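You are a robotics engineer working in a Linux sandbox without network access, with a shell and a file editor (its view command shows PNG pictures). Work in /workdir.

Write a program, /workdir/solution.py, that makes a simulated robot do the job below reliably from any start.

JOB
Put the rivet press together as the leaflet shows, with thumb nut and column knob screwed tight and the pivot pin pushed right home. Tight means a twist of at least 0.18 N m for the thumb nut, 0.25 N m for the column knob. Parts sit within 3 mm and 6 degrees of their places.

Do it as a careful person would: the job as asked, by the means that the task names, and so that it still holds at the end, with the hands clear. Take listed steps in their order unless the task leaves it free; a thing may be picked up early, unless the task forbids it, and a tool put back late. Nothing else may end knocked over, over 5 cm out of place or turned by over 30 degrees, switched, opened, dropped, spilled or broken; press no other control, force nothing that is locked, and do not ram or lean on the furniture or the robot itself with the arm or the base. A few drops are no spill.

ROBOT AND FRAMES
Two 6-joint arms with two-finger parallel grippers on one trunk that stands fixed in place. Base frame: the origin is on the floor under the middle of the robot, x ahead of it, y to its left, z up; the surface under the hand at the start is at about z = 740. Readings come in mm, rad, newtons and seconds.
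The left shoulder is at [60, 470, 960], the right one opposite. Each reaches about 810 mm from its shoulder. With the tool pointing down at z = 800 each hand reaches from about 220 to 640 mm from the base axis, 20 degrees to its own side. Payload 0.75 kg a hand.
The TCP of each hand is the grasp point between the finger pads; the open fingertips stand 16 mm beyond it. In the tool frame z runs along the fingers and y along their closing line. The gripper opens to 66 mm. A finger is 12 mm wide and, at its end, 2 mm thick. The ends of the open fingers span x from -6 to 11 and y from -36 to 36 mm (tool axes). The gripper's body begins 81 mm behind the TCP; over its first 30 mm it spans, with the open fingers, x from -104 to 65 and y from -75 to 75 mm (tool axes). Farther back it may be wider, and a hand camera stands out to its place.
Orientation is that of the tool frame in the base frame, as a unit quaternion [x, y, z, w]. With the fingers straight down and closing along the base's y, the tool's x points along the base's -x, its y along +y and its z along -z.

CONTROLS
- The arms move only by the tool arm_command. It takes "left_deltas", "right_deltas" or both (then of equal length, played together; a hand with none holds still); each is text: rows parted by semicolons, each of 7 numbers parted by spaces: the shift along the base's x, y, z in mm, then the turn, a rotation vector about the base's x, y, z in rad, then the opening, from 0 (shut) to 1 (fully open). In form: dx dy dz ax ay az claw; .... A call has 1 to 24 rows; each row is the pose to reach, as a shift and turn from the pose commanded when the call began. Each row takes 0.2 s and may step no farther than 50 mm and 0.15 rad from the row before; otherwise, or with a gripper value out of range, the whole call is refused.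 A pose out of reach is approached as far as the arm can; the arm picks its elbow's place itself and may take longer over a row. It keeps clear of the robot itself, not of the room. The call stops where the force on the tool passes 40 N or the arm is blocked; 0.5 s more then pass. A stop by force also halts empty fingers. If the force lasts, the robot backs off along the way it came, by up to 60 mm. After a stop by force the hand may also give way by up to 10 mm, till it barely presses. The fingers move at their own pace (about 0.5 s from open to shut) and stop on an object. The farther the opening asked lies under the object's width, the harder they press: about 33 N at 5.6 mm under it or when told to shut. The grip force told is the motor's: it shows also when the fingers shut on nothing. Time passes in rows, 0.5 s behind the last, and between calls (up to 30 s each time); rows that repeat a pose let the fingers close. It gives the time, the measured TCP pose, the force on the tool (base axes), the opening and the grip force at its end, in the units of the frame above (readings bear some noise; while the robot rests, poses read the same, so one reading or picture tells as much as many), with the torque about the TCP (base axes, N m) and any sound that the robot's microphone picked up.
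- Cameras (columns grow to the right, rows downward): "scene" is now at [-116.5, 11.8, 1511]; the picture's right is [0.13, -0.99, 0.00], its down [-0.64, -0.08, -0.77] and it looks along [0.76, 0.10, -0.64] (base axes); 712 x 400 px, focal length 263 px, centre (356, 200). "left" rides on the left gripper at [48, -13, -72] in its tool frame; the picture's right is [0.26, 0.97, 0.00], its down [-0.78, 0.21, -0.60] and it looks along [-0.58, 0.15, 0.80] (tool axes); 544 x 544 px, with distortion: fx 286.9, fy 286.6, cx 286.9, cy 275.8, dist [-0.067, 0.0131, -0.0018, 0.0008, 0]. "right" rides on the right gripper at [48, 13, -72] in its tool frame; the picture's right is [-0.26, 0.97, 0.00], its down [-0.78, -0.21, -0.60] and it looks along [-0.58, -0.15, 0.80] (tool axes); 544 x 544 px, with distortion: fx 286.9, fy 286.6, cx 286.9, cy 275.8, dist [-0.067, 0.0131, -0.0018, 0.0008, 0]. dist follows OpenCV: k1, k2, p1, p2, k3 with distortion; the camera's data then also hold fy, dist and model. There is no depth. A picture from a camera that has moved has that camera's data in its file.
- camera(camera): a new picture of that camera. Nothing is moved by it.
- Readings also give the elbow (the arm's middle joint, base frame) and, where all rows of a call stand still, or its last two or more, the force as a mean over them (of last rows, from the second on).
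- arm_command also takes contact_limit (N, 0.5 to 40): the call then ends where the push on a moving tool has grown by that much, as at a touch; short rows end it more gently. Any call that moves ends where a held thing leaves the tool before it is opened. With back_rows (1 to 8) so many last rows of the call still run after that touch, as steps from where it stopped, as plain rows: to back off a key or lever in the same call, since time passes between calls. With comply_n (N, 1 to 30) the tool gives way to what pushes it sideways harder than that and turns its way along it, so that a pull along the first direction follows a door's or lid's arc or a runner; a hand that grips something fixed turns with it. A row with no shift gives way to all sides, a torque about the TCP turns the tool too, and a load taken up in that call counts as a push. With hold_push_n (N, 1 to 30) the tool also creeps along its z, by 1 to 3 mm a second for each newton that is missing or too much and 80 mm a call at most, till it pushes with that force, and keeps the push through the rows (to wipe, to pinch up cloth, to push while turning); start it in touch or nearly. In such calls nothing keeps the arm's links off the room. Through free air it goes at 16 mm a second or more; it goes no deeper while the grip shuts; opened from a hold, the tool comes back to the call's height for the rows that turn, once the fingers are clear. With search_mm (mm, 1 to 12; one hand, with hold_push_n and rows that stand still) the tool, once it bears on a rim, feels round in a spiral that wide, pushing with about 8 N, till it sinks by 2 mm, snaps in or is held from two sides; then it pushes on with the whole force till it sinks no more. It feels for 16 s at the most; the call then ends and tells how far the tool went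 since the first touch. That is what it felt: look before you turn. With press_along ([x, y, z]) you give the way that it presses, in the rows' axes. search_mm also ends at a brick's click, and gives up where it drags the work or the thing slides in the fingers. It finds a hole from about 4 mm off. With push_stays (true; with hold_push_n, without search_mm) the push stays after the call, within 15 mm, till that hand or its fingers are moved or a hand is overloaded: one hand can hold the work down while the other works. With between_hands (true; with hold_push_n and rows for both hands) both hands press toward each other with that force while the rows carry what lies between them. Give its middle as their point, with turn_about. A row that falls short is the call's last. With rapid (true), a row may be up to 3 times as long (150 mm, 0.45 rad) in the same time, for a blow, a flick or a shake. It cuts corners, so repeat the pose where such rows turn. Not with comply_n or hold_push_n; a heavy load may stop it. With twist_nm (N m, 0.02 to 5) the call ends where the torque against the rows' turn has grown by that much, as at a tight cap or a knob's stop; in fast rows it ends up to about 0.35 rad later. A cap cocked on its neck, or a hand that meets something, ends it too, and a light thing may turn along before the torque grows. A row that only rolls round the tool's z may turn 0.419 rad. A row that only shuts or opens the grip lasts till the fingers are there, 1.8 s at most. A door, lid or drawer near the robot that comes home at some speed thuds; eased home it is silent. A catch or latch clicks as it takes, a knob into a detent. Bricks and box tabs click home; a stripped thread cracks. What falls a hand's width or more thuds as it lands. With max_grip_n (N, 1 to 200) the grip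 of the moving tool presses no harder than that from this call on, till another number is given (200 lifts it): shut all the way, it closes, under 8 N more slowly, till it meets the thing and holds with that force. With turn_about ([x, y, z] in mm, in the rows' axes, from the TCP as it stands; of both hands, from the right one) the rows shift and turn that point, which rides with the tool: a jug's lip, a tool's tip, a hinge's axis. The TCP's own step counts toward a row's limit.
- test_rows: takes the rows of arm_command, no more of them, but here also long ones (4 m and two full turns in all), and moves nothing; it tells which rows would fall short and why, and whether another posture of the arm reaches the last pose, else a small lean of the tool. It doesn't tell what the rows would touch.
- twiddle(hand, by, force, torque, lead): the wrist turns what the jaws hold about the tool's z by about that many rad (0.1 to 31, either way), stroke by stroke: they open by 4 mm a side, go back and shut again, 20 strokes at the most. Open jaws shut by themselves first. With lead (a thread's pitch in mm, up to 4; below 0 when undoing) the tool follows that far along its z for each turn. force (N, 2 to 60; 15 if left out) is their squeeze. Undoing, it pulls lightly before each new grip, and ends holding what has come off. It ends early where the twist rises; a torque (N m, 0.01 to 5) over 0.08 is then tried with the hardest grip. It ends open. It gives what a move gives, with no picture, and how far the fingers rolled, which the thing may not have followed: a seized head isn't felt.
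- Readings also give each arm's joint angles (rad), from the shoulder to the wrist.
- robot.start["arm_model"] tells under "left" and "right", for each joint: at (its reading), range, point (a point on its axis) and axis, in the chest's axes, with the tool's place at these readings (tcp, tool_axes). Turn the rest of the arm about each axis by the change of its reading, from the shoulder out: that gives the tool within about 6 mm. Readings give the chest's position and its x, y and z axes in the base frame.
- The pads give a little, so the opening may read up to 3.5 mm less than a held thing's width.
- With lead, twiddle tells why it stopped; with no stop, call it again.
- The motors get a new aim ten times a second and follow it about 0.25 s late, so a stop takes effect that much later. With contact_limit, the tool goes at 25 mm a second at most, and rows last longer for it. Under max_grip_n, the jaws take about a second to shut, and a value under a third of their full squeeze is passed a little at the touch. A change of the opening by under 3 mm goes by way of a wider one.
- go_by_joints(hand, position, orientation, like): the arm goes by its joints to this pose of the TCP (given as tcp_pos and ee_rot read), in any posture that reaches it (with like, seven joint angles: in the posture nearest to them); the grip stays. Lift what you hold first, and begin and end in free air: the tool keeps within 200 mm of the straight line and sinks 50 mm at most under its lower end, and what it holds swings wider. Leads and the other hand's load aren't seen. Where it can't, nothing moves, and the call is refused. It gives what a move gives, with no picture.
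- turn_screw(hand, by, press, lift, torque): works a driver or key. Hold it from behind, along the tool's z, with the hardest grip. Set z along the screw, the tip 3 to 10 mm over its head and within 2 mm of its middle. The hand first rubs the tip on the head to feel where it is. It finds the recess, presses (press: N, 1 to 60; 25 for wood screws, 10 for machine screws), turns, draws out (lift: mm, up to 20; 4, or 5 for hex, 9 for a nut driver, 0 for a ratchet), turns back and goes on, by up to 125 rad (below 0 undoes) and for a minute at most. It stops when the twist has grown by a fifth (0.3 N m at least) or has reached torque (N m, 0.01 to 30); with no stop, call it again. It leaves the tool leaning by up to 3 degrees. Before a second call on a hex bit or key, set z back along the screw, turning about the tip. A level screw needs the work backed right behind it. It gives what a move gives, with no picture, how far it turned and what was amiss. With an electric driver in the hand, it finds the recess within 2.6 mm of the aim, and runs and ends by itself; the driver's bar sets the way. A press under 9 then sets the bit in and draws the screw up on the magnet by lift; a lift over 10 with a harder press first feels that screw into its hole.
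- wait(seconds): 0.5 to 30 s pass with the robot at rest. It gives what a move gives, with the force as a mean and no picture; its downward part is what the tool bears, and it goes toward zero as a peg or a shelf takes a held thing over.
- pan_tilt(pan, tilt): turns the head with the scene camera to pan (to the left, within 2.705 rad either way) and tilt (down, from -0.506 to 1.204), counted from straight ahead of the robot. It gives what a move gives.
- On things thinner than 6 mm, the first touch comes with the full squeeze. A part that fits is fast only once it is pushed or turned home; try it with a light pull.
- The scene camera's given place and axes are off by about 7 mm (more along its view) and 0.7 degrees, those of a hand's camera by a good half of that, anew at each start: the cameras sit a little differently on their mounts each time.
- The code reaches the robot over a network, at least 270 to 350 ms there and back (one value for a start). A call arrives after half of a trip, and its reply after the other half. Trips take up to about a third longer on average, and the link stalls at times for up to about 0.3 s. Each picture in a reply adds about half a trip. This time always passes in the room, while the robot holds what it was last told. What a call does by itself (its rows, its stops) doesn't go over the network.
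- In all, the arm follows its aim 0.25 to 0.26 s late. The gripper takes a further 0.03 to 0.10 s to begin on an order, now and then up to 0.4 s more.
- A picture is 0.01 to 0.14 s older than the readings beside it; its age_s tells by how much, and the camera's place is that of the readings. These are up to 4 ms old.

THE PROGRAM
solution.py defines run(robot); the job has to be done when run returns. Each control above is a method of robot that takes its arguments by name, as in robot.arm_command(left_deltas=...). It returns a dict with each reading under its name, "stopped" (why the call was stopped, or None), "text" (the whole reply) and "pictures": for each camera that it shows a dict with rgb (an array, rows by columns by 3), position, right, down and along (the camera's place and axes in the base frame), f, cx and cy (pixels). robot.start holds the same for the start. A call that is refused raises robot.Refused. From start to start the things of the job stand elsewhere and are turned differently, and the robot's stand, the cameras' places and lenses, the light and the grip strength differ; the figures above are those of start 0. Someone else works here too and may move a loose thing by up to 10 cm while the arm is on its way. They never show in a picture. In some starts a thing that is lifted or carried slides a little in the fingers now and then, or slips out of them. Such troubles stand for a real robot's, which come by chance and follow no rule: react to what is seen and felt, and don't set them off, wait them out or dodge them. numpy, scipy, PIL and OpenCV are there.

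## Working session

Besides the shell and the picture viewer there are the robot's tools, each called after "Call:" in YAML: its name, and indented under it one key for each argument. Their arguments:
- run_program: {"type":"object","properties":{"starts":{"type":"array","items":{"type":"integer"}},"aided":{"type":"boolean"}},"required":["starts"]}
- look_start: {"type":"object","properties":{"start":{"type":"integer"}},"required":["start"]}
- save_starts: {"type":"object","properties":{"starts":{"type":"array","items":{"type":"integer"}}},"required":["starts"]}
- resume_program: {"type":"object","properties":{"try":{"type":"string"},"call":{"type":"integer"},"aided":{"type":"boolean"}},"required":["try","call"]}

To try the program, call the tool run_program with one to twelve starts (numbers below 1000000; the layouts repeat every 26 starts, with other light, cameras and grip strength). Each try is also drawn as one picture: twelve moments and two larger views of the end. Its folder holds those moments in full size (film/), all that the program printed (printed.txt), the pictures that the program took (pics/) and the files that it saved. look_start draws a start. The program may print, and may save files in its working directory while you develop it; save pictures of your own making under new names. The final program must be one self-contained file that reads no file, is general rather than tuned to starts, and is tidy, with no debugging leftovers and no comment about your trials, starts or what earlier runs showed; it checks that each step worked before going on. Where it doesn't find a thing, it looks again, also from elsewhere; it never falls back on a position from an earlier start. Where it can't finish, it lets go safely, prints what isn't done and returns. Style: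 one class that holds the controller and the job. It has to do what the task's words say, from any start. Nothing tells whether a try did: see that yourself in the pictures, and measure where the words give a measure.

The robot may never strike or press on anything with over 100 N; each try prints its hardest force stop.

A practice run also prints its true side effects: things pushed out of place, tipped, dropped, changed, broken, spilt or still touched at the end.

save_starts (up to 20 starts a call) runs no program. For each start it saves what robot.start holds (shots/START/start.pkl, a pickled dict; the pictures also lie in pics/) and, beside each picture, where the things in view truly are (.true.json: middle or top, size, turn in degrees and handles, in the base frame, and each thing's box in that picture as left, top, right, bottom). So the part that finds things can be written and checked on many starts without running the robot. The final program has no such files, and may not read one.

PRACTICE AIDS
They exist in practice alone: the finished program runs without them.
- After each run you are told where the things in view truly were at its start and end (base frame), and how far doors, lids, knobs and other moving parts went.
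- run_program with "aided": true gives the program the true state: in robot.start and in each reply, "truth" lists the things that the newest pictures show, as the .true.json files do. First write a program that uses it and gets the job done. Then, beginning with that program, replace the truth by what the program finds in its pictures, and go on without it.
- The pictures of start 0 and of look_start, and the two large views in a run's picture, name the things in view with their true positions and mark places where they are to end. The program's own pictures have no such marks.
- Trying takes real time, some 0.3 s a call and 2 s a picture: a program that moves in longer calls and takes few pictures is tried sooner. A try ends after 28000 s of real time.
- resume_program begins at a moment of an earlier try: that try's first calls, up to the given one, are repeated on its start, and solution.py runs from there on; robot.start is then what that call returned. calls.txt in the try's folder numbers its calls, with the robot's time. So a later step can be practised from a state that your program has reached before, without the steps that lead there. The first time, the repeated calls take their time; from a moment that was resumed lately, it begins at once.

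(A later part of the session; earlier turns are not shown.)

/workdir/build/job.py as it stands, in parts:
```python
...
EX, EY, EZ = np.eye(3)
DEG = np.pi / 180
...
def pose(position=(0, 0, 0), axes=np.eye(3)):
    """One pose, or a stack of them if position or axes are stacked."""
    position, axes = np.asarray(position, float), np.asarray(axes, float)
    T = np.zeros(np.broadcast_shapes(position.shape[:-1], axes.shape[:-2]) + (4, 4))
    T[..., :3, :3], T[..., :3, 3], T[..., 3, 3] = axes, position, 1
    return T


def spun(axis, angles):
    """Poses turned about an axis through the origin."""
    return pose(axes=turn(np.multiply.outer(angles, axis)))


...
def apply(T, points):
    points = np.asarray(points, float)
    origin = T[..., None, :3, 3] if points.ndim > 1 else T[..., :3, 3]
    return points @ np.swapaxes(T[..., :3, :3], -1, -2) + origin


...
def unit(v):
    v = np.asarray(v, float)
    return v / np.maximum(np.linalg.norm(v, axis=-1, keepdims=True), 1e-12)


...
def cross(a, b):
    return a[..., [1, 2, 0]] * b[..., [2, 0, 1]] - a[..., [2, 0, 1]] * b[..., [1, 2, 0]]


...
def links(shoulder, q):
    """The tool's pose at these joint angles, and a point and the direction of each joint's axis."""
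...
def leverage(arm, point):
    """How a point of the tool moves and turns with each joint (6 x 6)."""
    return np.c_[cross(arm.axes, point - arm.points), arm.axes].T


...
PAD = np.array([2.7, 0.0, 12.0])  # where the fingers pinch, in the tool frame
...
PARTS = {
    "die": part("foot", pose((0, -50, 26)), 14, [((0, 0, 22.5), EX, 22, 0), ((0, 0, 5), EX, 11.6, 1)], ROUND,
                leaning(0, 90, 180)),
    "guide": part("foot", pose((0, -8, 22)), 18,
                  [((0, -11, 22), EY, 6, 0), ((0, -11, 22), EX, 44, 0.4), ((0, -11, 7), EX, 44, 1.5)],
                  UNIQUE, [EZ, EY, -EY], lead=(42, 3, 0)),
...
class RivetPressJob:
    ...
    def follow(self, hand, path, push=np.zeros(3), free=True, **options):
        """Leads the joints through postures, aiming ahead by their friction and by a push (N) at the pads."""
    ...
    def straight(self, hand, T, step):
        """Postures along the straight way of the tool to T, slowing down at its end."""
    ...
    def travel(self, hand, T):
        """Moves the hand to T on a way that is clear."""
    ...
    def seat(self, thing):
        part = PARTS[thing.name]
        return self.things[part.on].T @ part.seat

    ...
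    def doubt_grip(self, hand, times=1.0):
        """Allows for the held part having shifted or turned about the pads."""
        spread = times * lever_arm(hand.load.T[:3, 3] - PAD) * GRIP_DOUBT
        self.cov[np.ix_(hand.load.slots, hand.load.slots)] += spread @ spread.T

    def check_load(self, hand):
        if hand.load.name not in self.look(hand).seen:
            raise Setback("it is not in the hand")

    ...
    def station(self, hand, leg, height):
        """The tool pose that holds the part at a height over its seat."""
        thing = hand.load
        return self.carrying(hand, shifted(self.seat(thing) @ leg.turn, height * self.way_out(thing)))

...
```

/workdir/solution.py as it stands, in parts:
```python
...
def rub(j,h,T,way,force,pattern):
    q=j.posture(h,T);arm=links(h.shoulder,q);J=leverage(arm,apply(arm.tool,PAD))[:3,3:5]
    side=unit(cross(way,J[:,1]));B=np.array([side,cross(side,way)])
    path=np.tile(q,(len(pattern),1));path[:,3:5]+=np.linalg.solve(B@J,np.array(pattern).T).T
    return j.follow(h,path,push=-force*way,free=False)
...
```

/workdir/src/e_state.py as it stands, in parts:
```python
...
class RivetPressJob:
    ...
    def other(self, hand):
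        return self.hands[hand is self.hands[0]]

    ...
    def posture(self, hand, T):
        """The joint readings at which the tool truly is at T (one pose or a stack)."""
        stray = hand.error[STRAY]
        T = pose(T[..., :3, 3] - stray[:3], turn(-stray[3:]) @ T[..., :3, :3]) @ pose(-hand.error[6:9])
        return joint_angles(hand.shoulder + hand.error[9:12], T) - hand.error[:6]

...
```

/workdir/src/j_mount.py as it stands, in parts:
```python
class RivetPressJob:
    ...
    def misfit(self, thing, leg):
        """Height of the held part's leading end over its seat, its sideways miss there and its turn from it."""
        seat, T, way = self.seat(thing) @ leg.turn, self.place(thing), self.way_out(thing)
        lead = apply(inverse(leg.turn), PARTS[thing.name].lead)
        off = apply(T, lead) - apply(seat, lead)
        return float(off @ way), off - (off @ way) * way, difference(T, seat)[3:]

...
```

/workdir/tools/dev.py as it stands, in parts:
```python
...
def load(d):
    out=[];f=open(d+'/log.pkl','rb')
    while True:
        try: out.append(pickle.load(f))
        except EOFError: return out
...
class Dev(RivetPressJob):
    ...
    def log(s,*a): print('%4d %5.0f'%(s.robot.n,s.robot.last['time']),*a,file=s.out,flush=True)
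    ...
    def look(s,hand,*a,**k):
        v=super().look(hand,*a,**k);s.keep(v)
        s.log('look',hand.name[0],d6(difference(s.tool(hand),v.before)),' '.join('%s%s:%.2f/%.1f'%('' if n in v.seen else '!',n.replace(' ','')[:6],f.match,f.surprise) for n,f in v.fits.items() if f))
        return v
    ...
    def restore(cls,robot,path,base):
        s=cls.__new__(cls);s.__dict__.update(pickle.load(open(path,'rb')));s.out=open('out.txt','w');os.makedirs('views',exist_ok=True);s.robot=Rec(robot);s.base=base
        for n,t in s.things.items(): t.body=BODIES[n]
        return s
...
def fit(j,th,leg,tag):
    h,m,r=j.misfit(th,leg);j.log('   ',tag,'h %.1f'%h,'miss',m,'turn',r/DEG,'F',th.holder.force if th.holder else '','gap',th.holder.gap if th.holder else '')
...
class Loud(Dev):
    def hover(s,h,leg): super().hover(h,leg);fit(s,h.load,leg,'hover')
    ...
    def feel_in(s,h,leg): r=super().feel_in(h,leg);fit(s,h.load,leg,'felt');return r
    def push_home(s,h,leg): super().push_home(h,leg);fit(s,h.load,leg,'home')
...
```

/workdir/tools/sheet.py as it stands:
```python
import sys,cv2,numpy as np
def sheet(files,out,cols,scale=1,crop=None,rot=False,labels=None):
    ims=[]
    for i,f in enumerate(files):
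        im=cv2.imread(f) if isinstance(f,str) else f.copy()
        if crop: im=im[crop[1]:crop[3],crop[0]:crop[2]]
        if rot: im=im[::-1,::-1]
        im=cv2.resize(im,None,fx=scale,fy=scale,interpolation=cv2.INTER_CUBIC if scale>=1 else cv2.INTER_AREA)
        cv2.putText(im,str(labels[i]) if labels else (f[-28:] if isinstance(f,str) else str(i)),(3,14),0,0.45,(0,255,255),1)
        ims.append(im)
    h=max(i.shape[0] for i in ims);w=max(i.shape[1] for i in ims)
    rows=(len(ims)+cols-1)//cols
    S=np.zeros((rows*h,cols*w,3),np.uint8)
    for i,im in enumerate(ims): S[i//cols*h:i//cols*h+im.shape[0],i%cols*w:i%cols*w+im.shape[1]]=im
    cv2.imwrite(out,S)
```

```bash
cd /workdir; cat src/f_move.py src/g_view.py src/h_plan.py
```

```text
class RivetPressJob:
    # ------------------------------------------------------------ moving

    def take_over(self, hand):
        """Commands the pose that the hand has, so that its aim is known exactly."""
        hand.aim, hand.going = hand.read, np.zeros(6)
        self.note(self.robot.go_by_joints(hand=hand.name, position=hand.aim[:3, 3].tolist(),
                                          orientation=Rotation.from_matrix(hand.aim[:3, :3]).as_quat().tolist()))

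    def send(self, hand, aims, **options):
        """Commands these joint aims as rows; returns why the arm stopped, if it did."""
        poses, last = [], hand.aim
        for T in (links(hand.shoulder, q).tool for q in aims):
            step = difference(T, last)
            poses.extend(between(last, T, int(max(norm(step[:3]) / 49, norm(step[3:]) / 0.148)) + 1))
            last = T
        for first in range(0, len(poses), 24):
            rows = [np.r_[difference(T, hand.aim), hand.opening / FULL_GAP] for T in poses[first:first + 24]]
            text = "; ".join(" ".join(f"{value:.5f}" for value in row) for row in rows)
            reply = self.note(self.robot.arm_command(**{hand.name + "_deltas": text}, **options))
            hand.aim = hand.read if reply["stopped"] else poses[first + len(rows) - 1]
            if reply["stopped"]:
                hand.going = np.zeros(6)
                return reply["stopped"]
        return None

    def follow(self, hand, path, push=np.zeros(3), free=True, **options):
        """Leads the joints through postures, aiming ahead by their friction and by a push (N) at the pads."""
        aims, anchor, travelled = [], hand.q.copy(), np.zeros(6)
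        held = joint_angles(hand.shoulder, hand.aim)
        for q, force in zip(path, np.broadcast_to(push, (len(path), 3))):
            change = q - anchor
            moving = np.abs(change) > np.where(change * hand.going > 0, 0.0002, 0.0007)
            travelled = np.where(moving, np.where(change * hand.going > 0, travelled, 0) + np.abs(change), travelled)
            hand.going, anchor = np.where(moving, np.sign(change), hand.going), np.where(moving, q, anchor)
            held = np.where(moving | (hand.going == 0), q + hand.sag + hand.going * hand.friction, held)
            arm = links(hand.shoulder, q)
            aims.append(held + force @ leverage(arm, apply(arm.tool, PAD))[:3] / 1000 / JOINT_STIFFNESS)
        stopped = self.send(hand, aims, **options)
        if free and not stopped:
            miss = np.clip(held - hand.q - hand.sag - hand.going * hand.friction, -0.03, 0.03) * (travelled > 0)
            hand.sag += 0.7 * miss
            hand.friction = np.clip(hand.friction + 0.2 * miss * hand.going, 0.4 * JOINT_FRICTION, 2 * JOINT_FRICTION)
        return stopped

    def set_gap(self, hand, gap, **options):
        """Opens or shuts the fingers where the hand is."""
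        hand.opening = float(np.clip(gap, 0, FULL_GAP))
        return self.send(hand, [joint_angles(hand.shoulder, hand.aim)] * 2, **options)

    def straight(self, hand, T, step):
        """Postures along the straight way of the tool to T, slowing down at its end."""
        start = self.tool(hand)
        way = difference(T, start)
        count = int((norm(way[:3]) + 150 * norm(way[3:])) / step) + 2
        eased = 1 - (1 - np.arange(1, count + 1) / count) ** 1.5
        path = self.posture(hand, nudged(start, np.outer(eased, way)))
        if path[:, 2].min() < JOINTS_LOW[2] - 0.1 or np.abs(np.diff(path, axis=0)).max() > 1:
            raise Setback("the arm does not reach that far")
        return path

    def slide(self, hand, T, step=12.0):
        """Moves the tool straight to T through free air."""
        self.expect_free(self.follow(hand, self.straight(hand, T, step)))

    def press(self, hand, way, force, **options):
        """Lets the robot push the tool along a direction, or feel its way along it, with a force."""
        here, there = (links(hand.shoulder, self.posture(hand, shifted(self.tool(hand), step * way))).tool
                       for step in (0, 10))
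        stopped = self.send(hand, [joint_angles(hand.shoulder, hand.aim)] * 2, hold_push_n=force,
                            press_along=unit(there[:3, 3] - here[:3, 3]).tolist(), **options)
        if not stopped:
            self.take_over(hand)
        return stopped

    @staticmethod
    def expect_free(stopped):
        if stopped:
            raise Setback(stopped)

    # ------------------------------------------------------------ keeping clear

    def obstacles(self, hand, *without):
        """What a hand has to keep clear of: things, the robot's platform and the other arm."""
        mate = self.other(hand)
        return Record(bodies=self.standing(hand.load, *without) + [(PLATFORM, np.eye(4))],
                      arm=self.arm_shape(mate, mate.q, mate.gap))

    def arm_shape(self, hand, q, gap):
        tool = self.tool(hand, q)
        shoulder, _, elbow, wrist = links(hand.shoulder, q + hand.error[:6]).points[:4]
        return Record(tool=tool, solids=hand_solids(tool, gap),
                      bones=np.vstack([np.linspace(shoulder, elbow, 9), np.linspace(elbow, wrist, 9)]))

    def room(self, hand, T, gap, obstacles, cargo=None, enough=20.0):
        """The least clearance (up to `enough`) of the hand at T and of cargo, given as points of the tool frame."""
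        points, berth = hand_skin(gap)
        if cargo is not None:
            points, berth = np.vstack([points, cargo]), np.r_[berth, np.zeros(len(cargo))]
        bones = links(hand.shoulder, self.posture(hand, T) + hand.error[:6]).points[2:4]
        points, berth = np.vstack([apply(T, points), np.linspace(*bones, 9)]), np.r_[berth, np.full(9, 45.0)]
        least = min(enough, (points[:, 2] - berth).min() - TABLE)
        low, high = (points - berth[:, None]).min(0) - enough, (points + berth[:, None]).max(0) + enough
        for body, place in obstacles.bodies:
            middle, half = apply(place, body.middle), np.abs(place[:3, :3]) @ body.bounds.half
            if least > 0 and np.all(middle + half > low) and np.all(middle - half < high):
                least = min(least, (body_distance(body, place, points, enough + berth) - berth).min())
        if least > 0 and obstacles.arm:
            arm = obstacles.arm
            least = min(least, (cdist(points, arm.bones).min(1) - berth).min() - 60)
            near = cdist(points, [apply(arm.tool, (0, 0, -70))])[:, 0] < 190 + berth
            for part, place in arm.solids if near.any() else ():
                distance = solid_distance(part, apply(inverse(place), points[near]))
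                least = min(least, (distance - berth[near]).min() - 12)
        return least

    def cargo(self, hand):
        return apply(hand.load.T, hand.load.body.skin) if hand.load else None

    def passable(self, hand, a, b, obstacles, berth):
        """Whether the hand can go from posture a to b by its joints; near a and b it may be as close as there."""
        gap, cargo = max(hand.gap, hand.opening), self.cargo(hand)
        ends = [self.room(hand, self.tool(hand, q), gap, obstacles, cargo) for q in (a, b)]
        length = np.abs(b - a) @ (550, 550, 400, 200, 220, 110) * 0.6
        share = (np.arange(int(length / 14) + 1) + 0.5) / (int(length / 14) + 1)
        for t in np.random.default_rng(0).permutation(share):
            needed = min(berth, ends[0] - 1 + 0.1 * t * length, ends[1] - 1 + 0.1 * (1 - t) * length)
            if self.room(hand, self.tool(hand, a + t * (b - a)), gap, obstacles, cargo) < needed:
                return False
        return True

    def lifted(self, hand, q, height):
        """Postures above the given one, drawn toward the shoulder as far as reach demands."""
        T = self.tool(hand, q)
        inward = unit((hand.shoulder - T[:3, 3]) * (1, 1, 0))
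        options = self.posture(hand, shifted(T, height * EZ + np.outer(np.linspace(0, height, 6), inward)))
        return list(options[np.isfinite(strain(options))][:1])

    def home_pose(self, hand):
        return pose((330, 400 * hand.side, 1030), turn(EZ * -0.25 * hand.side) @ turn(EY * -0.25) @ DOWN)

    def route(self, hand, goal):
        """Postures that lead to the goal posture clear of everything, or None."""
        obstacles, start = self.obstacles(hand), hand.q
        home = self.posture(hand, self.home_pose(hand))
        ways = [[]]
        for height in (50, 110, 190):
            up, down = self.lifted(hand, start, height), self.lifted(hand, goal, height)
            ways += [up, down, up + down]
        for height in (0, 60, 130):
            ways.append(self.lifted(hand, start, height) + [home] + self.lifted(hand, goal, height))
        random = np.random.default_rng(1)
        for _ in range(60):
            ways.append([q + random.normal(size=6) * (0.1, 0.15, 0.2, 0.1, 0.15, 0.1) - (0, 0.15, 0, 0, 0, 0)
                         for q in (start, (start + goal) / 2, goal)])
        gap, cargo = max(hand.gap, hand.opening), self.cargo(hand)
        for berth in (18, 9):
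            for way in ways:
                stops = [start] + way + [goal]
                if (all(np.isfinite(strain(q)) and self.room(hand, self.tool(hand, q), gap, obstacles, cargo) >= berth
                        for q in way)
                        and all(self.passable(hand, a, b, obstacles, berth) for a, b in zip(stops, stops[1:]))):
                    return stops
        return None

    def travel(self, hand, T):
        """Moves the hand to T on a way that is clear."""
        goal = self.posture(hand, T)
        stops = self.route(hand, goal) if np.isfinite(strain(goal)) else None
        if stops is None:
            raise Setback("there is no clear way for the " + hand.name + " hand")
        path = []
        for a, b in zip(stops, stops[1:]):
            way = difference(self.tool(hand, b), self.tool(hand, a))
            count = int(max(norm(way[:3]) / 30, norm(way[3:]) / 0.11, np.abs(b - a).max() / 0.11)) + 2
            t = np.arange(1, count + 1)[:, None] / count
            path.extend(a + (b - a) * (t - 0.6 * np.sin(2 * np.pi * t) / (2 * np.pi)))
        self.expect_free(self.follow(hand, path + [goal]))

    def go_home(self, hand):
        if norm(difference(self.home_pose(hand), self.tool(hand))[:3]) > 30:
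            self.travel(hand, self.home_pose(hand))
class RivetPressJob:
    # ------------------------------------------------------------ choosing where to look from

    def sighting(self, hand, target, heading, dip, distance, roll=0.0):
        """Tool poses from which the camera sees the target just clear of the fingertips."""
        heading, dip, distance, roll = np.broadcast_arrays(heading, dip, distance, roll)
        ray = spun(EZ, heading) @ spun(EY, dip)
        camera = ray @ spun(EX, roll) @ spun(EY, -0.12) @ pose(axes=np.array([EY, EZ, EX]).T)
        return shifted(camera, target - distance[..., None] * ray[..., :3, 0]) @ inverse(hand.mount)

    def viewpoints(self, hand, points, cost, obstacles, others, screens=()):
        """Tool poses that show most of the points, by rising cost(heading, dip, distance)."""
        grid = [a.ravel() for a in np.meshgrid(np.arange(-180, 180, 12) * DEG, np.array([8, 18, 30, 44, 60, 75]) * DEG,
                                               [115, 140, 170, 210, 260, 320], [-0.5, -0.25, 0, 0.25, 0.5])]
        poses = self.sighting(hand, points.mean(0), *grid)
        costs = strain(self.posture(hand, poses)) + cost(*grid[:3]) + 0.5 * grid[3] ** 2
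        queue = [(costs[i], i, False) for i in np.argsort(costs) if np.isfinite(costs[i])]
        shown = {}
        while queue:
            price, i, checked = heapq.heappop(queue)
            if not checked:
                if i // 5 not in shown:
                    shown[i // 5] = in_the_open((poses[i] @ hand.mount)[:3, 3], points, others, screens).mean()
                heapq.heappush(queue, (price + 4 * (1 - shown[i // 5]), i, True))
            elif self.room(hand, poses[i], FULL_GAP, obstacles) >= 16:
                yield poses[i]

    def go_to_first(self, hand, poses):
        """Travels to the first of a few poses to which there is a way."""
        for T in islice(poses, 6):
            if self.route(hand, self.posture(hand, T)):
                return self.travel(hand, T)
        raise Setback("there is no way to a place to look from")
class RivetPressJob:
    # ------------------------------------------------------------ choosing grips

    def seat(self, thing):
        part = PARTS[thing.name]
        return self.things[part.on].T @ part.seat

    def way_out(self, thing):
        """The direction, in the base frame, from which a part goes onto its seat."""
        part = PARTS[thing.name]
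        return self.things[part.on].T[:3, :3] @ part.way

    def spots(self, thing, reserved):
        """Free places on the table, well apart, with what their closeness to other things costs."""
        grid = np.array([(x, y, TABLE) for x in range(270, 521, 25) for y in range(-400, 401, 25)])
        free = np.min([body_distance(body, T, grid + 5 * EZ, 200) for body, T in self.standing(thing) + reserved], 0)
        free -= np.sort(thing.body.bounds.half)[1]
        chosen = []
        for i in np.argsort(-free.clip(max=80) + 0.02 * np.abs(grid[:, 1])):
            if free[i] > 20 and all(norm(grid[i] - grid[k]) > 70 for k in chosen):
                chosen.append(i)
        return [(grid[i], 1 - min(free[i], 80) / 80) for i in chosen]

    def stages(self, thing, rests, reserved=(), count=30):
        """Places where a part could be put down between two grips."""
        yaws = np.arange(12) * np.pi / 6
        stages = []
        for spot, cost in self.spots(thing, list(reserved))[:count]:
            for up in rests:
                alike = len(PARTS[thing.name].twins) > 20 and abs(up[2]) > 0.99
                stages += [Record(T=T, way=RUN_UP * EZ, cost=cost + angle_between(up, EZ), reserved=list(reserved))
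                           for T in shifted(resting(thing.body, up, yaws[:1] if alike else yaws), spot)]
        return stages

    def awkwardness(self, thing, stop):
        """What it costs each hand, with each grip and turn, to hold a part at a stop; crowding is not counted."""
        grips = self.grips[thing.name]
        poses = stop.T @ PARTS[thing.name].twins @ grips.T[:, None]
        corners = np.vstack([s.corners for s in PALM[:3]] + [FINGER[0].corners])
        able = (poses[..., 2, :3] @ corners.T).min(-1) + poses[..., 2, 3] > TABLE + 1
        able &= poses[..., 2, 2] < 0.2
        cost = np.full((2,) + able.shape, np.inf)
        poses = poses[able]
        poses = np.stack([poses, shifted(poses, stop.way), poses @ pose(-RUN_UP * EZ)])
        for k, hand in enumerate(self.hands if able.any() else ()):
            cost[k, able] = strain(self.posture(hand, poses)).max(0) + 0.5 * (1 + poses[0, :, 2, 2])
        return cost

    def crowding(self, hand, thing, stop, grip, twin):
        """What the things around cost a hand that holds a part at a stop; inf if they are in the way."""
        grips = self.grips[thing.name]
        T = stop.T @ PARTS[thing.name].twins[twin] @ grips.T[grip]
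        obstacles = Record(bodies=self.standing(thing) + [(PLATFORM, pose())], arm=None)
        least = 10.0
        for place in (T, T @ pose(-RUN_UP / 2 * EZ), T @ pose(-RUN_UP * EZ), shifted(T, stop.way)):
            least = self.room(hand, place, grips.width[grip] + SPARE, obstacles, enough=least)
            if least < 1.2:
                return np.inf
        if stop.reserved is not None:
            skin = apply(stop.T, thing.body.skin)
            if min(body_distance(body, T, skin, 12).min() for body, T in obstacles.bodies + stop.reserved) < 12:
                return np.inf
        return 2 * (1 - least / 10) ** 2

    def cheapest_legs(self, thing, stops, ends, axial=False):
        """The cheapest chain of carries from the first stop to one of the ends, as a list of legs, or None.

        Only the grips on the chain that is best so far are tested against the things around.
        """
        grips, part = self.grips[thing.name], PARTS[thing.name]
        cost = np.array([self.awkwardness(thing, stop) for stop in stops])
        if axial:
            cost[np.ix_(ends, range(2), ~grips.axial)] = np.inf
        best, tested = cost.min(-1), set()
        finish = np.where(np.isin(np.arange(len(stops)), ends), 0, np.inf)
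        toll = np.array([np.inf] + [stop.cost for stop in stops[1:]])
        for _ in range(4000):
            value, choices = finish, []
            for _ in range(4 if len(stops) > len(ends) + 1 else 1):
                onward = best + (toll + value)[:, None, None]
                total = (best + onward.min(0) + grips.cost + 2.5).reshape(len(stops), -1)
                choices.append((total.argmin(1), onward.argmin(0).ravel()))
                value = np.minimum(finish, total.min(1))
            if not np.isfinite(value[0]):
                return None
            legs, at, changed = [], 0, False
            while at not in ends:
                picks, targets = choices.pop()
                k, grip = divmod(picks[at], len(grips.T))
                pair = at, targets[picks[at]]
                twins = [cost[i, k, grip].argmin() for i in pair]
                legs.append(Record(hand=self.hands[k], grip=grips.T[grip], width=grips.width[grip], cost=value[0],
                                   twin=part.twins[twins[0]], stop=stops[pair[1]], turn=part.twins[twins[1]]))
                for i, twin in zip(pair, twins):
                    if (i, k, grip, twin) not in tested:
                        tested.add((i, k, grip, twin))
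                        cost[i, k, grip, twin] += self.crowding(self.hands[k], thing, stops[i], grip, twin)
                        best[i, k, grip], changed = cost[i, k, grip].min(), True
                at = pair[1]
            if not changed:
                return legs
        return None

    def plan(self, thing):
        """The carries that bring a part to its seat: one if that is good enough, else by way of the table."""
        part = PARTS[thing.name]
        stops = [Record(T=thing.T, way=RUN_UP * EZ, reserved=None),
                 Record(T=self.seat(thing), way=(part.depth + 25) * self.way_out(thing), cost=0.0, reserved=None)]
        legs = self.cheapest_legs(thing, stops, [1], part.twist)
        if not legs or legs[0].cost > 7.5:
            stops += self.stages(thing, part.rests[:1])
            legs = self.cheapest_legs(thing, stops, [1], part.twist)
        legs = legs or self.cheapest_legs(thing, stops + self.stages(thing, part.rests[1:], count=6), [1], part.twist)
        if not legs:
            raise Setback("no grip brings it to its place")
        return legs
```

```bash
cd /workdir; cat src/i_handle.py src/j_mount.py tools/dev.py tools/build.py tools/out.sh tools/show.py; python3 tools/lay.py
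```

```text
class RivetPressJob:
    # ------------------------------------------------------------ taking and putting down

    def pick(self, thing, leg):
        """Takes a part up with the planned grip and measures how it sits in the hand."""
        hand = leg.hand
        thing.T = thing.T @ leg.twin
        hand.opening = min(leg.width + SPARE, FULL_GAP)
        self.travel(hand, thing.T @ leg.grip @ pose(-RUN_UP * EZ))
        for back, step in ((12, 6), (0, 3)):
            if thing.name not in self.look(hand).seen:
                raise Setback("it is not where it was")
            self.slide(hand, thing.T @ leg.grip @ pose(-back * EZ), step)
        self.set_gap(hand, 0)
        if not leg.width - 4 < hand.gap < leg.width + 3:
            raise Setback("the fingers missed it")
        meant, met = (pose(-PAD) @ inverse(T) for T in (leg.grip, inverse(thing.T) @ self.tool(hand)))
        off = difference(met @ inverse(meant), pose()) * (1, 0, 1, 0, 1, 0)
        pads = self.tool(hand) @ pose(PAD)
        T = pads @ nudged(pose(), off) @ meant
        self.believe(thing, T, np.zeros((6, 6)), hand)
        hand.load = thing
        self.doubt_grip(hand)
        self.slide(hand, shifted(self.tool(hand), RUN_UP * EZ), 6)
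        self.check_load(hand)

    def doubt_grip(self, hand, times=1.0):
        """Allows for the held part having shifted or turned about the pads."""
        spread = times * lever_arm(hand.load.T[:3, 3] - PAD) * GRIP_DOUBT
        self.cov[np.ix_(hand.load.slots, hand.load.slots)] += spread @ spread.T

    def check_load(self, hand):
        if hand.load.name not in self.look(hand).seen:
            raise Setback("it is not in the hand")

    def carrying(self, hand, T):
        """The tool pose that brings the held part to T."""
        return T @ inverse(hand.load.T)

    def release(self, hand, T):
        """Lets go of the held part, which is expected at T, and draws the hand back."""
        thing = hand.load
        self.set_gap(hand, hand.gap + SPARE)
        self.believe(thing, T, np.diag(np.array([1, 1, 1, 0.02, 0.02, 0.02]) ** 2))
        hand.load = None
        self.slide(hand, self.tool(hand) @ pose(-RUN_UP * EZ), 6)

    def put_down(self, hand, T):
        self.travel(hand, self.carrying(hand, shifted(T, RUN_UP * EZ)))
        self.slide(hand, self.carrying(hand, shifted(T, 8 * EZ)), 8)
        self.check_load(hand)
        self.follow(hand, self.straight(hand, self.carrying(hand, shifted(T, -1.5 * EZ)), 2), free=False)
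        self.release(hand, T)
        self.look(hand)
class RivetPressJob:
    # ------------------------------------------------------------ mounting

    def station(self, hand, leg, height):
        """The tool pose that holds the part at a height over its seat."""
        thing = hand.load
        return self.carrying(hand, shifted(self.seat(thing) @ leg.turn, height * self.way_out(thing)))

    def misfit(self, thing, leg):
        """Height of the held part's leading end over its seat, its sideways miss there and its turn from it."""
        seat, T, way = self.seat(thing) @ leg.turn, self.place(thing), self.way_out(thing)
        lead = apply(inverse(leg.turn), PARTS[thing.name].lead)
        off = apply(T, lead) - apply(seat, lead)
        return float(off @ way), off - (off @ way) * way, difference(T, seat)[3:]

    def watch(self, hand, points):
        """Brings the other hand's camera to where it sees the points across this hand's line of sight."""
        mate, sight = self.other(hand), unit(points.mean(0) - self.camera(hand)[:3, 3])

        def cost(heading, dip, distance):
            ray = np.stack([np.cos(heading) * np.cos(dip), np.sin(heading) * np.cos(dip), -np.sin(dip)], -1)
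            return 1.5 * (ray @ sight) ** 2 + 1.5 * (dip - 0.3) ** 2 + distance / 120

        self.go_to_first(mate, self.viewpoints(mate, points, cost, self.obstacles(mate), self.standing(),
                                               hand_solids(self.tool(hand), hand.gap)))

    def hover(self, hand, leg):
        """Holds the part just over where it goes in, checked by both cameras."""
        thing, part = hand.load, PARTS[hand.load.name]
        self.slide(hand, self.station(hand, leg, part.depth + 12), 4)
        self.doubt_grip(hand, 0.3)
        self.check_load(hand)
        near = thing.body.point[thing.body.point[:, 2] < 30][::4]
        self.watch(hand, apply(self.place(thing), near))
        self.look(self.other(hand))
        self.slide(hand, self.station(hand, leg, part.depth + 3), 2)

    def feel_in(self, hand, leg):
        """Feels the part into its opening; returns how far it still stands over its seat."""
        self.press(hand, -self.way_out(hand.load), 8, search_mm=3)
        self.doubt_grip(hand)
        self.look(hand)
        self.look(self.other(hand))
        return self.misfit(hand.load, leg)[0]

    def enter(self, hand, leg):
        """Brings the held part to its opening and sets it in."""
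        thing, part = hand.load, PARTS[hand.load.name]
        self.travel(hand, self.station(hand, leg, part.depth + 25))
        for _ in range(4):
            self.hover(hand, leg)
            if self.feel_in(hand, leg) < part.depth - 2.5 and norm(self.misfit(thing, leg)[1]) < 3:
                return
            self.follow(hand, self.straight(hand, shifted(self.tool(hand), 20 * self.way_out(thing)), 4), free=False)
        raise Setback("it does not go in")

    def push_home(self, hand, leg):
        thing = hand.load
        for _ in range(3):
            self.follow(hand, self.straight(hand, self.station(hand, leg, 0), 2.5), push=-5 * self.way_out(thing),
                        free=False)
            if self.misfit(thing, leg)[0] < 1.5 or self.feel_in(hand, leg) < 1.5:
                return
        raise Setback("it sticks")
import sys,os,time,pickle,traceback,re,json,glob
os.environ.setdefault('OMP_NUM_THREADS','1')
sys.path[:0]=['/workdir/build','/workdir/tools']
from job import *
import job
from sheet import sheet
cv2.setNumThreads(1)
np.set_printoptions(precision=1,suppress=True,linewidth=200)
NAMES={'press foot':'foot','brass die':'die','edge guide':'guide','column spacer':'spacer','press head':'head','return spring':'spring','press ram':'ram','press lever':'lever','pivot pin':'pin','thumb nut':'thumb nut','column knob':'knob','ram board':'ram board','die board':'die board'}
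def alltruth(s):
    T={}
    for f in glob.glob(f'/workdir/shots/{s%26}/pics/*.true.json'):
        for t in json.load(open(f))['things']:
            if t['name'] in NAMES: T[NAMES[t['name']]]=t
    return T
def truepose(n,T):
    t=T[n];b=BODIES[n]
    if n=='pin': return pose(t['centre'],turn(EZ*T['ram board']['yaw']*DEG)@turn(EY*np.pi/2))@pose((0,0,-27))
    if t['tilt']: return None
    return pose((*t['centre'][:2],749 if n=='lever' else t['foot_top_z'][0]),turn(EZ*t['yaw']*DEG))
def d6(d): return '[%.1f %.1f %.1f | %.1f %.1f %.1f]'%tuple(np.r_[d[:3],d[3:]/DEG])
def overlay(v,things,scale=2,centre=None,half=None,col=(0,255,0)):
    im=cv2.resize(v.rgb[:,:,::-1],None,fx=scale,fy=scale,interpolation=cv2.INTER_CUBIC);things=list(things)
    for k,(body,T) in enumerate(things):
        e=visible_edges(v,body,T,things[:k]+things[k+1:]);uv,z=project(v,apply(T,e.points))
        for u in ((uv+.5)*scale-.5).round().astype(int): im[u[1]:u[1]+1+(scale>2.9),u[0]:u[0]+1+(scale>2.9)]=col
    if centre is not None:
        u=np.clip(project(v,np.array(centre,float))[0],half,544-half);im=im[int((u[1]-half)*scale):int((u[1]+half)*scale),int((u[0]-half)*scale):int((u[0]+half)*scale)]
    return im[::-1,::-1].copy() if v.rgb.shape[0]==544 else im
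class Rec:
    def __init__(s,robot):
        s.robot=robot;s.start=robot.start;s.Refused=robot.Refused;s.f=open('log.pkl','wb');s.n=0;s.truth={};s.last=robot.start;s.put('start',{},robot.start)
    def put(s,n,k,r):
        pickle.dump((n,k,r),s.f);s.f.flush()
        for t in r.get('truth',[]):
            if t['name'] in NAMES: s.truth[NAMES[t['name']]]=t
        if 'time' in r: s.last=r
    def __getattr__(s,n):
        def f(**k):
            r=getattr(s.robot,n)(**k);s.n+=1;s.put(n,k,r);return r
        return f
def load(d):
    out=[];f=open(d+'/log.pkl','rb')
    while True:
        try: out.append(pickle.load(f))
        except EOFError: return out
def startno(): return int(re.search(r'start(\d+)',os.getcwd()).group(1))
def loadview(path):
    d=pickle.load(open(path,'rb'));v=develop(d['pic']);v.T=d['T'];v.screens=d['screens'];v.d=d
    if d['tool'] is not None: mask_fingers(v,d['tool'],d['gap'])
    return v
class Dev(RivetPressJob):
    def __init__(s,robot):
        s.out=open('out.txt','w');s.t0=time.time();os.makedirs('views',exist_ok=True)
        super().__init__(Rec(robot))
    def log(s,*a): print('%4d %5.0f'%(s.robot.n,s.robot.last['time']),*a,file=s.out,flush=True)
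    def snap(s,hand):
        cam=s.robot.camera
        def spy(**k):
            r=cam(**k);s.pic=r['pictures'][k['camera']];return r
        s.robot.camera=spy
        try: v=super().snap(hand)
        finally: del s.robot.camera
        v.n=s.robot.n;v.pic=s.pic;v.before=s.tool(hand);s.keep(v);return v
    def keep(s,v):
        h=v.hand
        pickle.dump(dict(pic=v.pic,T=v.T,screens=v.screens,tool=v.T@inverse(nudged(h.mount,h.error[18:])),gap=h.gap,hand=h.name,q=h.q,things={n:s.place(t) for n,t in s.things.items() if t.T is not None},fits=v.fits),open('views/%04d.pkl'%v.n,'wb'))
    def look(s,hand,*a,**k):
        v=super().look(hand,*a,**k);s.keep(v)
        s.log('look',hand.name[0],d6(difference(s.tool(hand),v.before)),' '.join('%s%s:%.2f/%.1f'%('' if n in v.seen else '!',n.replace(' ','')[:6],f.match,f.surprise) for n,f in v.fits.items() if f))
        return v
    def send(s,hand,aims,**k):
        r=super().send(hand,aims,**k)
        if r: s.log('STOP',r)
        return r
    def seed(s,noise=0):
        T=alltruth(startno());r=np.random.default_rng(0)
        for n in T:
            P=truepose(n,T)
            if P is not None:
                sig=np.array([1+noise,1+noise,.3,.003,.003,.02])
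                if n in('pin','lever'): sig=np.array([1+noise,1+noise,1,.02,.02,.02])
                s.believe(s.things[n],P,np.diag(sig**2))
    def checkpoint(s,tag):
        pickle.dump({k:v for k,v in s.__dict__.items() if k not in('robot','out','pic')},open('cp_%s.pkl'%tag,'wb'));s.log('CHECKPOINT',tag,'call',s.robot.n+getattr(s,'base',0))
    @classmethod
    def restore(cls,robot,path,base):
        s=cls.__new__(cls);s.__dict__.update(pickle.load(open(path,'rb')));s.out=open('out.txt','w');os.makedirs('views',exist_ok=True);s.robot=Rec(robot);s.base=base
        for n,t in s.things.items(): t.body=BODIES[n]
        return s
def oddpose(n,T):
    """rough pose of a tilted thing from its truth (offline planning tests only)"""
    t=T[n];b=BODIES[n]
    if t['tilt']<30: return pose((*t['centre'][:2],t['foot_top_z'][0]+4),turn(EZ*t['yaw']*DEG))
    up={'guide':EY,'head':EX,'spacer':EX}.get(n,leaning(t['tilt'])[0])
    if n=='head' and t['tilt']<70: return pose((*t['centre'][:2],740),turn(EZ*t['yaw']*DEG))
    return shifted(resting(b,up,t['yaw']*DEG),(*t['centre'][:2],max(t['foot_top_z'][0],740)))
class Fake:
    def __init__(s,n): s.start=pickle.load(open(f'/workdir/shots/{n%26}/start.pkl','rb'))
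def offline(n,cls=RivetPressJob):
    j=cls(Fake(n));T=alltruth(n)
    for k in T:
        P=truepose(k,T);j.believe(j.things[k],oddpose(k,T) if P is None else P,np.eye(6)*1e-4)
    return j
def legtext(l):
    T=l.stop.T@l.turn@l.grip
    return '%s w%.0f ->(%.0f,%.0f) up%.0f tilt%.0f'%(l.hand.name[0],l.width,*l.stop.T[:2,3],angle_between(l.stop.T[:3,2],EZ)/DEG,angle_between(T[:3,2],-EZ)/DEG)
def fit(j,th,leg,tag):
    h,m,r=j.misfit(th,leg);j.log('   ',tag,'h %.1f'%h,'miss',m,'turn',r/DEG,'F',th.holder.force if th.holder else '','gap',th.holder.gap if th.holder else '')
def head(r): return ' | '.join(l for l in r['text'].split('\n') if not re.match(r'(left_|right_|chest|head pan|time)',l))
class Loud(Dev):
    def hover(s,h,leg): super().hover(h,leg);fit(s,h.load,leg,'hover')
    def press(s,h,*a,**k):
        z=s.robot.last['time'];r=super().press(h,*a,**k);m=re.search(r'first touch: (\[.*?\])',s.robot.last['text']);s.log('press',m and m.group(1),'%.0fs'%(s.robot.last['time']-z))
        if h.load and hasattr(s,'leg'): fit(s,h.load,s.leg,'pressed')
        return r
    def feel_in(s,h,leg): r=super().feel_in(h,leg);fit(s,h.load,leg,'felt');return r
    def push_home(s,h,leg): super().push_home(h,leg);fit(s,h.load,leg,'home')
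    def pick(s,th,leg):
        s.leg=leg;s.log('PICK',th.name,legtext(leg));super().pick(th,leg);s.log('gap',leg.hand.gap,'inhand',d6(difference(leg.grip@th.T,pose())),'F',leg.hand.force)
    def reseed(s,n):
        for h in s.hands:
            if not h.load: s.snap(h)
        s.believe(s.things[n],truepose(n,s.robot.truth),np.diag(np.array([2,2,.5,.005,.005,.03])**2));s.log('reseed',n,s.things[n].T[:3,3])
    def fetch(s,n):
        th=s.things[n]
        for _ in range(4):
            leg=s.plan(th)[0];s.go_home(s.other(leg.hand))
            try: s.pick(th,leg)
            except Setback as e:
                s.log('setback',e)
                if leg.hand.load: raise
                s.slide(leg.hand,shifted(s.tool(leg.hand),70*EZ));s.reseed(n);continue
            if leg.stop.reserved is None: return leg
            s.put_down(leg.hand,leg.stop.T@leg.turn)
import glob,re,os,sys
out=''
for f in sorted(glob.glob('/workdir/src/*.py')):
    s=open(f).read()
    s=re.sub(r'\Afrom \w_\w+ import \*\n','',s)
    s=re.sub(r'\Aclass RivetPressJob:\n','\n',s)
    out+=s
os.makedirs('/workdir/build',exist_ok=True)
open('/workdir/build/job.py','w').write(out)
compile(out,'job.py','exec')
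if 'final' in sys.argv: open('/workdir/solution.py','w').write(out)
print(out.count('\n'),'lines')
#!/bin/bash
# out.sh RUN [all]
f=$(ls /workdir/runs/$1*/out.txt); date
for g in $f; do echo "== $g"
sed -E 's/(left|right) joints allow[^|]*\|//; s/; the commanded pose is now the measured one//; s/stopped in row [0-9]+ \((left|right) hand\): //; s/ +/ /g' $g | { if [ "$2" = all ]; then cat; else grep -v -e ' look ' -e 'sank and bears'; fi; } | cut -c1-260
done
import sys;sys.path[:0]=['/workdir/tools']
from dev import *
# show.py rundir out thing half scale cols n1 n2 ...   (thing '-' = whole picture; prefix '+' = no overlay)
run,out,thing,half,scale,cols=sys.argv[1:7];ims=[];labs=[]
plain=thing.startswith('+');thing=thing.lstrip('+').replace('_',' ')
for n in sys.argv[7:]:
    v=loadview(glob.glob(f'/workdir/runs/{run}*/views/{int(n):04d}.pkl')[0]);th=v.d['things']
    c=apply(th[thing],BODIES[thing].middle) if thing in th else None
    ims.append(overlay(v,[] if plain else [(BODIES[k],T) for k,T in th.items()],float(scale),c,int(half)));labs.append(n+v.d['hand'][0])
sheet(ims,'/workdir/v/'+out+'.png',int(cols),labels=labs)
0 fo558,46,-87 di551,183,-145 gu412,189,169/90 nu523,348,-97 sp681,329,10/90 he443,-82,-112/11 kn557,286,172 sp715,-203,-27 ra611,-353,-24 le539,-287,-87 pi469,-205,165
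1 fo569,80,155 di450,354,-60 gu384,425,5/5 nu517,307,77 sp394,213,-93 he363,-103,-179/90 kn678,343,95/90 sp356,140,-16 ra633,-380,-123 le543,-245,-90 pi478,-159,158
2 fo473,-70,-70 di493,76,78 gu413,253,37/8 nu508,159,-170 sp564,135,79 he545,-235,-90 kn664,123,120 sp676,-240,166 ra433,-187,3 le543,-395,-90 pi478,-309,160
3 fo569,11,-85 di397,121,65 gu402,335,47 nu507,132,176 sp700,259,-13 he604,-200,-95 kn673,134,-137/75 sp482,-113,-16 ra422,-62,74 le543,-357,-87 pi473,-275,165
4 fo502,128,125 di560,354,125 gu475,360,-90 nu635,362,168 sp626,500,-113 he677,141,5 kn667,273,-85 sp648,-41,-8 ra397,-34,82 le593,-195,-90 pi528,-109,156
5 fo443,-4,-4 di684,323,-135 gu525,367,-106/8 nu616,6,104 sp554,262,-126 he551,-165,-93 kn625,90,23/21 sp610,-313,9 ra400,-171,-167 le549,-360,-89 pi482,-275,163
6 fo598,55,-88 di440,40,-23 gu474,483,89/6 nu546,316,-130 sp671,230,109/16 he550,-55,100 kn588,208,14 sp582,-344,170 ra535,-364,-163 le543,-245,-90 pi478,-159,162
7 fo578,-91,-98 di400,-53,-69 gu556,191,91 nu613,19,-74 sp619,266,8 he579,-206,-94 kn642,134,79 sp629,-304,161 ra404,-145,-46 le537,-395,-90 pi472,-309,163
8 fo580,-76,-94 di458,339,145 gu443,228,-141/13 nu510,26,134 sp597,359,63/90 he453,-169,-90 kn590,27,89 sp445,-121,59 ra492,-249,130 le535,-404,-93 pi474,-314,156
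9 fo425,-41,86 di528,136,-122 gu419,222,-55/9 nu560,231,-15 sp566,411,104 he371,-302,-151 kn614,128,127 sp612,-58,75 ra672,-319,137 le543,-345,-90 pi478,-259,156
10 fo392,72,-117 di408,409,76 gu383,278,-150 nu512,250,138 sp467,459,-45 he607,81,-12 kn569,365,52 sp543,-99,127 ra496,-362,-4 le543,-245,-90 pi478,-159,156
11 fo583,70,-4 di387,441,-68 gu534,330,-140 nu607,234,170 sp429,151,98 he354,-34,11 kn671,309,40 sp342,-141,171 ra622,-98,127 le543,-245,-90 pi478,-159,158
12 fo557,-23,-92 di601,90,-20 gu380,162,5 nu512,109,-139 sp401,4,142 he563,-159,104 kn575,241,81 sp371,-184,-33 ra419,-81,148 le536,-351,-91 pi472,-264,162
13 fo426,-37,-77 di541,138,-162 gu559,342,12 nu524,77,33 sp385,141,172/90 he584,-183,-70 kn630,216,103 sp395,-265,-178 ra699,-351,169 le543,-345,-90 pi478,-259,161
14 fo475,62,-80 di527,461,4 gu508,353,-37/7 nu599,315,-115 sp626,110,-46 he324,-111,29 kn637,195,17 sp554,-51,-105 ra483,-334,-78 le543,-295,-90 pi478,-209,154
15 fo566,66,-115 di549,514,-158 gu593,208,158 nu545,389,-163 sp476,316,100 he520,-89,-99 kn675,363,170 sp698,-222,-91 ra552,-344,-83 le543,-245,-90 pi478,-159,159
16 fo503,45,-88 di344,105,-37 gu379,226,35 nu583,170,-59 sp500,261,-78 he534,-90,-97 kn647,154,48 sp439,151,-6 ra549,-147,5 le512,-249,-97 pi459,-155,153
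17 fo580,40,-91 di427,65,-14 gu534,230,83/22 nu561,137,107 sp700,402,9/90 he609,-122,-74 kn624,296,48 sp410,0,-63 ra336,-214,-44 le546,-299,-88 pi477,-216,165
18 fo554,-2,-98 di524,346,176 gu499,261,107/15 nu560,145,-91 sp454,114,22 he626,-452,106 kn594,277,-27 sp528,-106,-60 ra661,-122,148 le543,-345,-90 pi478,-259,156
19 fo540,-10,-74 di547,144,1 gu394,347,-141 nu553,283,18 sp627,296,-59 he506,-165,71 kn663,177,-98/74 sp513,-290,175 ra381,-247,46 le543,-345,-90 pi478,-259,160
20 fo403,186,-8 di636,491,-97 gu548,238,-80 nu561,359,45 sp385,537,-144/90 he324,-19,-19 kn663,222,82 sp579,141,-9 ra650,143,76 le543,-145,-90 pi478,-59,156
21 fo577,-9,-85 di428,394,-180 gu502,370,-132/9 nu531,110,82 sp409,102,-89 he416,-118,-84 kn617,233,143 sp377,-262,-141 ra407,14,-80 le535,-354,-95 pi478,-262,151
22 fo541,86,-83 di377,12,179 gu447,363,-87 nu565,344,25 sp326,252,104 he521,9,82/61 kn660,252,7 sp538,-289,-157 ra555,-164,45 le524,-244,-99 pi474,-149,148
23 fo571,-13,-96 di463,99,-26 gu641,177,-88 nu546,140,43 sp325,256,119 he757,-341,-180 kn559,231,-31 sp500,-395,-174 ra435,21,4 le535,-338,-79 pi454,-266,167
24 fo467,185,74 di433,545,137 gu394,346,40 nu524,248,-91/180 sp639,442,176 he545,15,-90 kn615,348,-127 sp395,-96,-144 ra612,108,-109 le543,-145,-90 pi478,-59,160
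25 fo579,-31,-166 di401,-115,-146 gu452,266,-151/14 nu546,183,-91 sp348,19,-116 he545,-185,-90 kn581,111,-71 sp438,60,13 ra634,-294,-1 le543,-345,-90 pi478,-259,160
{'name': 'press foot', 'centre': [580.0, -76.0, 805.0], 'size': [120.0, 180.0, 130.0], 'yaw': -94.0, 'tilt': 0, 'foot_top_z': [740.0, 870.0], 'box': [127, 242, 192, 354]} {'name': 'pivot pin', 'centre': [474.0, -314.0, 765.0], 'size': [18.0, 18.0, 54.0], 'yaw': 156.0, 'tilt': 90, 'foot_top_z': [756.0, 774.0]} ['press foot', 'brass die', 'edge guide', 'column spacer', 'press head', 'return spring', 'press ram', 'press lever', 'pivot pin', 'thumb nut', 'column knob', 'ram board', 'die board']
```

View /workdir/start0/pics/000_scene.png

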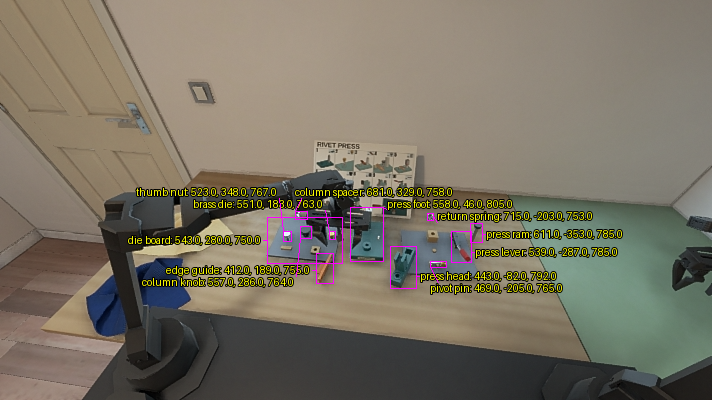

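```bash
cd /workdir
python3 - <<'E'
import re
s=open('src/j_mount.py').read()
a=s.index('    def feel_in');
s=s[:a]+'''    def rub(self, hand, T, way, force):
        """Presses the tool at T against a direction and scans a few mm across it with the wrist alone."""
        q = self.posture(hand, T)
        arm = links(hand.shoulder, q)
        wrist = leverage(arm, apply(arm.tool, PAD))[:3, 3:5]
        side = unit(cross(way, wrist[:, 1]))
        phase = 2 * np.pi * np.minimum(np.arange(24) / 22, 1)
        path = np.tile(q, (24, 1))
        path[:, 3:5] += np.linalg.solve([side, cross(side, way)] @ wrist, [2.5 * np.sin(phase), 2 * np.sin(4 * phase)]).T
        self.follow(hand, path, push=-force * way, free=False)

    def swing(self, hand, T, pivot, way, force):
        """Presses the tool at T against a direction and swings it a little about a pivot."""
        angles = 2.5 * DEG * np.sin(2 * np.pi * np.minimum(np.arange(24) / 22, 1))
        self.follow(hand, self.posture(hand, pose(pivot) @ spun(way, angles) @ pose(-pivot) @ T), push=-force * way,
                    free=False)

    def review(self, hand, leg):
        """Looks at the held part after a contact; returns its height over its seat."""
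        self.doubt_grip(hand, 0.7)
        self.check_load(hand)
        self.look(self.other(hand))
        return self.misfit(hand.load, leg)[0]
'''
open('src/j_mount.py','w').write(s)
s=open('tools/dev.py').read()
s=s.replace("    def feel_in(s,h,leg): r=super().feel_in(h,leg);fit(s,h.load,leg,'felt');return r\n","    def review(s,h,leg): fit(s,h.load,leg,'blind');r=super().review(h,leg);fit(s,h.load,leg,'seen ');return r\n")
s=s.replace("    def push_home(s,h,leg): super().push_home(h,leg);fit(s,h.load,leg,'home')\n","")
open('tools/dev.py','w').write(s)
E
python3 tools/build.py; tools/out.sh 018 | head -30; python3 - <<'E'
import sys;sys.path[:0]=['/workdir/tools']
from dev import *
d=pickle.load(open('runs/018_start10/cp_gui0.pkl','rb'));print(d.keys());print(d['hands'][0].__dict__.keys(), [h.load and h.load.name for h in d['hands']]);print(d['leg'].width,d['hands'][0].sag)
E
```

```text
1311 lines
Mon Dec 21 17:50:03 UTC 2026
== /workdir/runs/018_start10/out.txt
 2 146 press None 20s
 2 146 pressed h -3.6 miss [ 0.9 -0.8 0. ] turn [-0.9 -0.4 -0.4] F [ 0. -1.4 5.9] gap 20.0
 4 146 felt h -2.1 miss [ 0.2 -0.2 0. ] turn [-0.9 -0.8 -0.7] F [ 0. -1.4 5.9] gap 20.0
 5 149 home h -2.1 miss [-0.2 -0.1 -0. ] turn [ 0.1 -0. 0. ] F [-3.9 3.3 3.7] gap 20.0
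 9 153 released h -2.0 miss [-0.1 -0.1 0. ] turn [-0.6 -0.4 -0. ] F gap 
 11 162 PICK guide l w44 ->(385,75) up0 tilt10
 13 165 setback it is not where it was
 16 168 reseed guide [368. 361. 740.]
 16 168 PICK guide l w44 ->(385,75) up0 tilt10
 24 183 gap 43.0 inhand [1.8 -3.0 -0.4 | -1.7 -0.4 -0.1] F [-0.3 -0.2 -4.3]
 24 183 CHECKPOINT gui0 call 79
 30 200 hover h 20.2 miss [ 1. 1.1 -0. ] turn [ 0.2 -0.1 0.4] F [ 0.5 -0.7 0.8] gap 43.0
 31 212 press [1.2, 0.8, -9.6] 12s
 31 212 pressed h 7.2 miss [ 0.8 0.6 -0. ] turn [-0.4 -0.3 -3.7] F [-1. 1.3 8.5] gap 43.6
 33 212 felt h 11.0 miss [-1.9 0.9 -0. ] turn [-1.6 4. -6.4] F [-1. 1.3 8.5] gap 43.6
 35 225 press [-4.8, 1.4, -5.1] 8s
 35 225 pressed h 3.5 miss [-0.9 0.6 -0. ] turn [-0.1 -0.9 -0.5] F [-3.2 4.5 8.9] gap 45.3
 37 225 felt h 3.2 miss [-1.1 0.7 -0. ] turn [-0.2 -1. -0.5] F [-3.2 4.5 8.9] gap 45.3
 39 236 press [-1.7, 0.2, -9.1] 7s
 39 236 pressed h -13.6 miss [ 1.9 -4.3 0. ] turn [-1.6 -0.6 0.2] F [-1.7 0.8 6.7] gap 42.7
 41 236 felt h -13.7 miss [ 2.3 -4.4 0. ] turn [-1.7 -0.7 0.3] F [-1.7 0.8 6.7] gap 42.7
 41 236 home h -13.7 miss [ 2.3 -4.4 0. ] turn [-1.7 -0.7 0.3] F [-1.7 0.8 6.7] gap 42.7
 45 242 released h 0.0 miss [0. 0. 0.] turn [-0. -0. 0.] F gap 
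 46 249 PICK thumb nut l w26 ->(369,36) up0 tilt0
 54 263 gap 25.1 inhand [-1.3 0.3 -0.5 | 0.3 0.2 -0.0] F [-0.4 0.1 -4.1]
 54 263 CHECKPOINT thu0 call 109
 61 287 hover h 18.5 miss [ 2.4 -1.4 0. ] turn [-0.8 -0.5 0.1] F [-2.2 1.2 4.9] gap 25.1
 62 296 press [8.9, -0.4, -20.2] 9s
dict_keys(['t0', 'hands', 'things', 'grips', 'cov', 'base', 'leg'])
dict_keys(['name', 'side', 'shoulder', 'mount', 'error', 'slots', 'read', 'aim', 'opening', 'load', 'sag', 'friction', 'going', 'q', 'gap', 'force']) ['guide', None]
44 [ 0. -0. -0.  0.  0. -0.]
```

```bash
cd /workdir; cat > solution.py <<'E'
import sys;sys.path[:0]=['/workdir/tools']
from dev import *
def run(robot):
    j=Loud.restore(robot,'/workdir/runs/018_start10/cp_gui0.pkl',79)
    try:
        th=j.things['guide'];leg=j.leg;h=leg.hand;d=18
        j.travel(h,j.station(h,leg,d+25))
        for k in range(4):
            j.hover(h,leg)
            j.rub(h,j.station(h,leg,d),EZ,3.5);j.review(h,leg)
            if j.misfit(th,leg)[0]<d-2.5:
                j.follow(h,j.straight(h,j.station(h,leg,13.5),2),free=False);fit(j,th,leg,'lowered')
                j.swing(h,j.station(h,leg,13),apply(j.seat(th),PARTS['guide'].lead),EZ,3.5);j.review(h,leg)
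                if j.misfit(th,leg)[0]<10.5:
                    j.follow(h,j.straight(h,j.station(h,leg,0),2),push=-3*EZ,free=False);j.review(h,leg)
            j.follow(h,j.straight(h,j.station(h,leg,d+14),3),free=False);j.review(h,leg)
    except Exception: j.log(traceback.format_exc())
E
```

```text
(no output)
```

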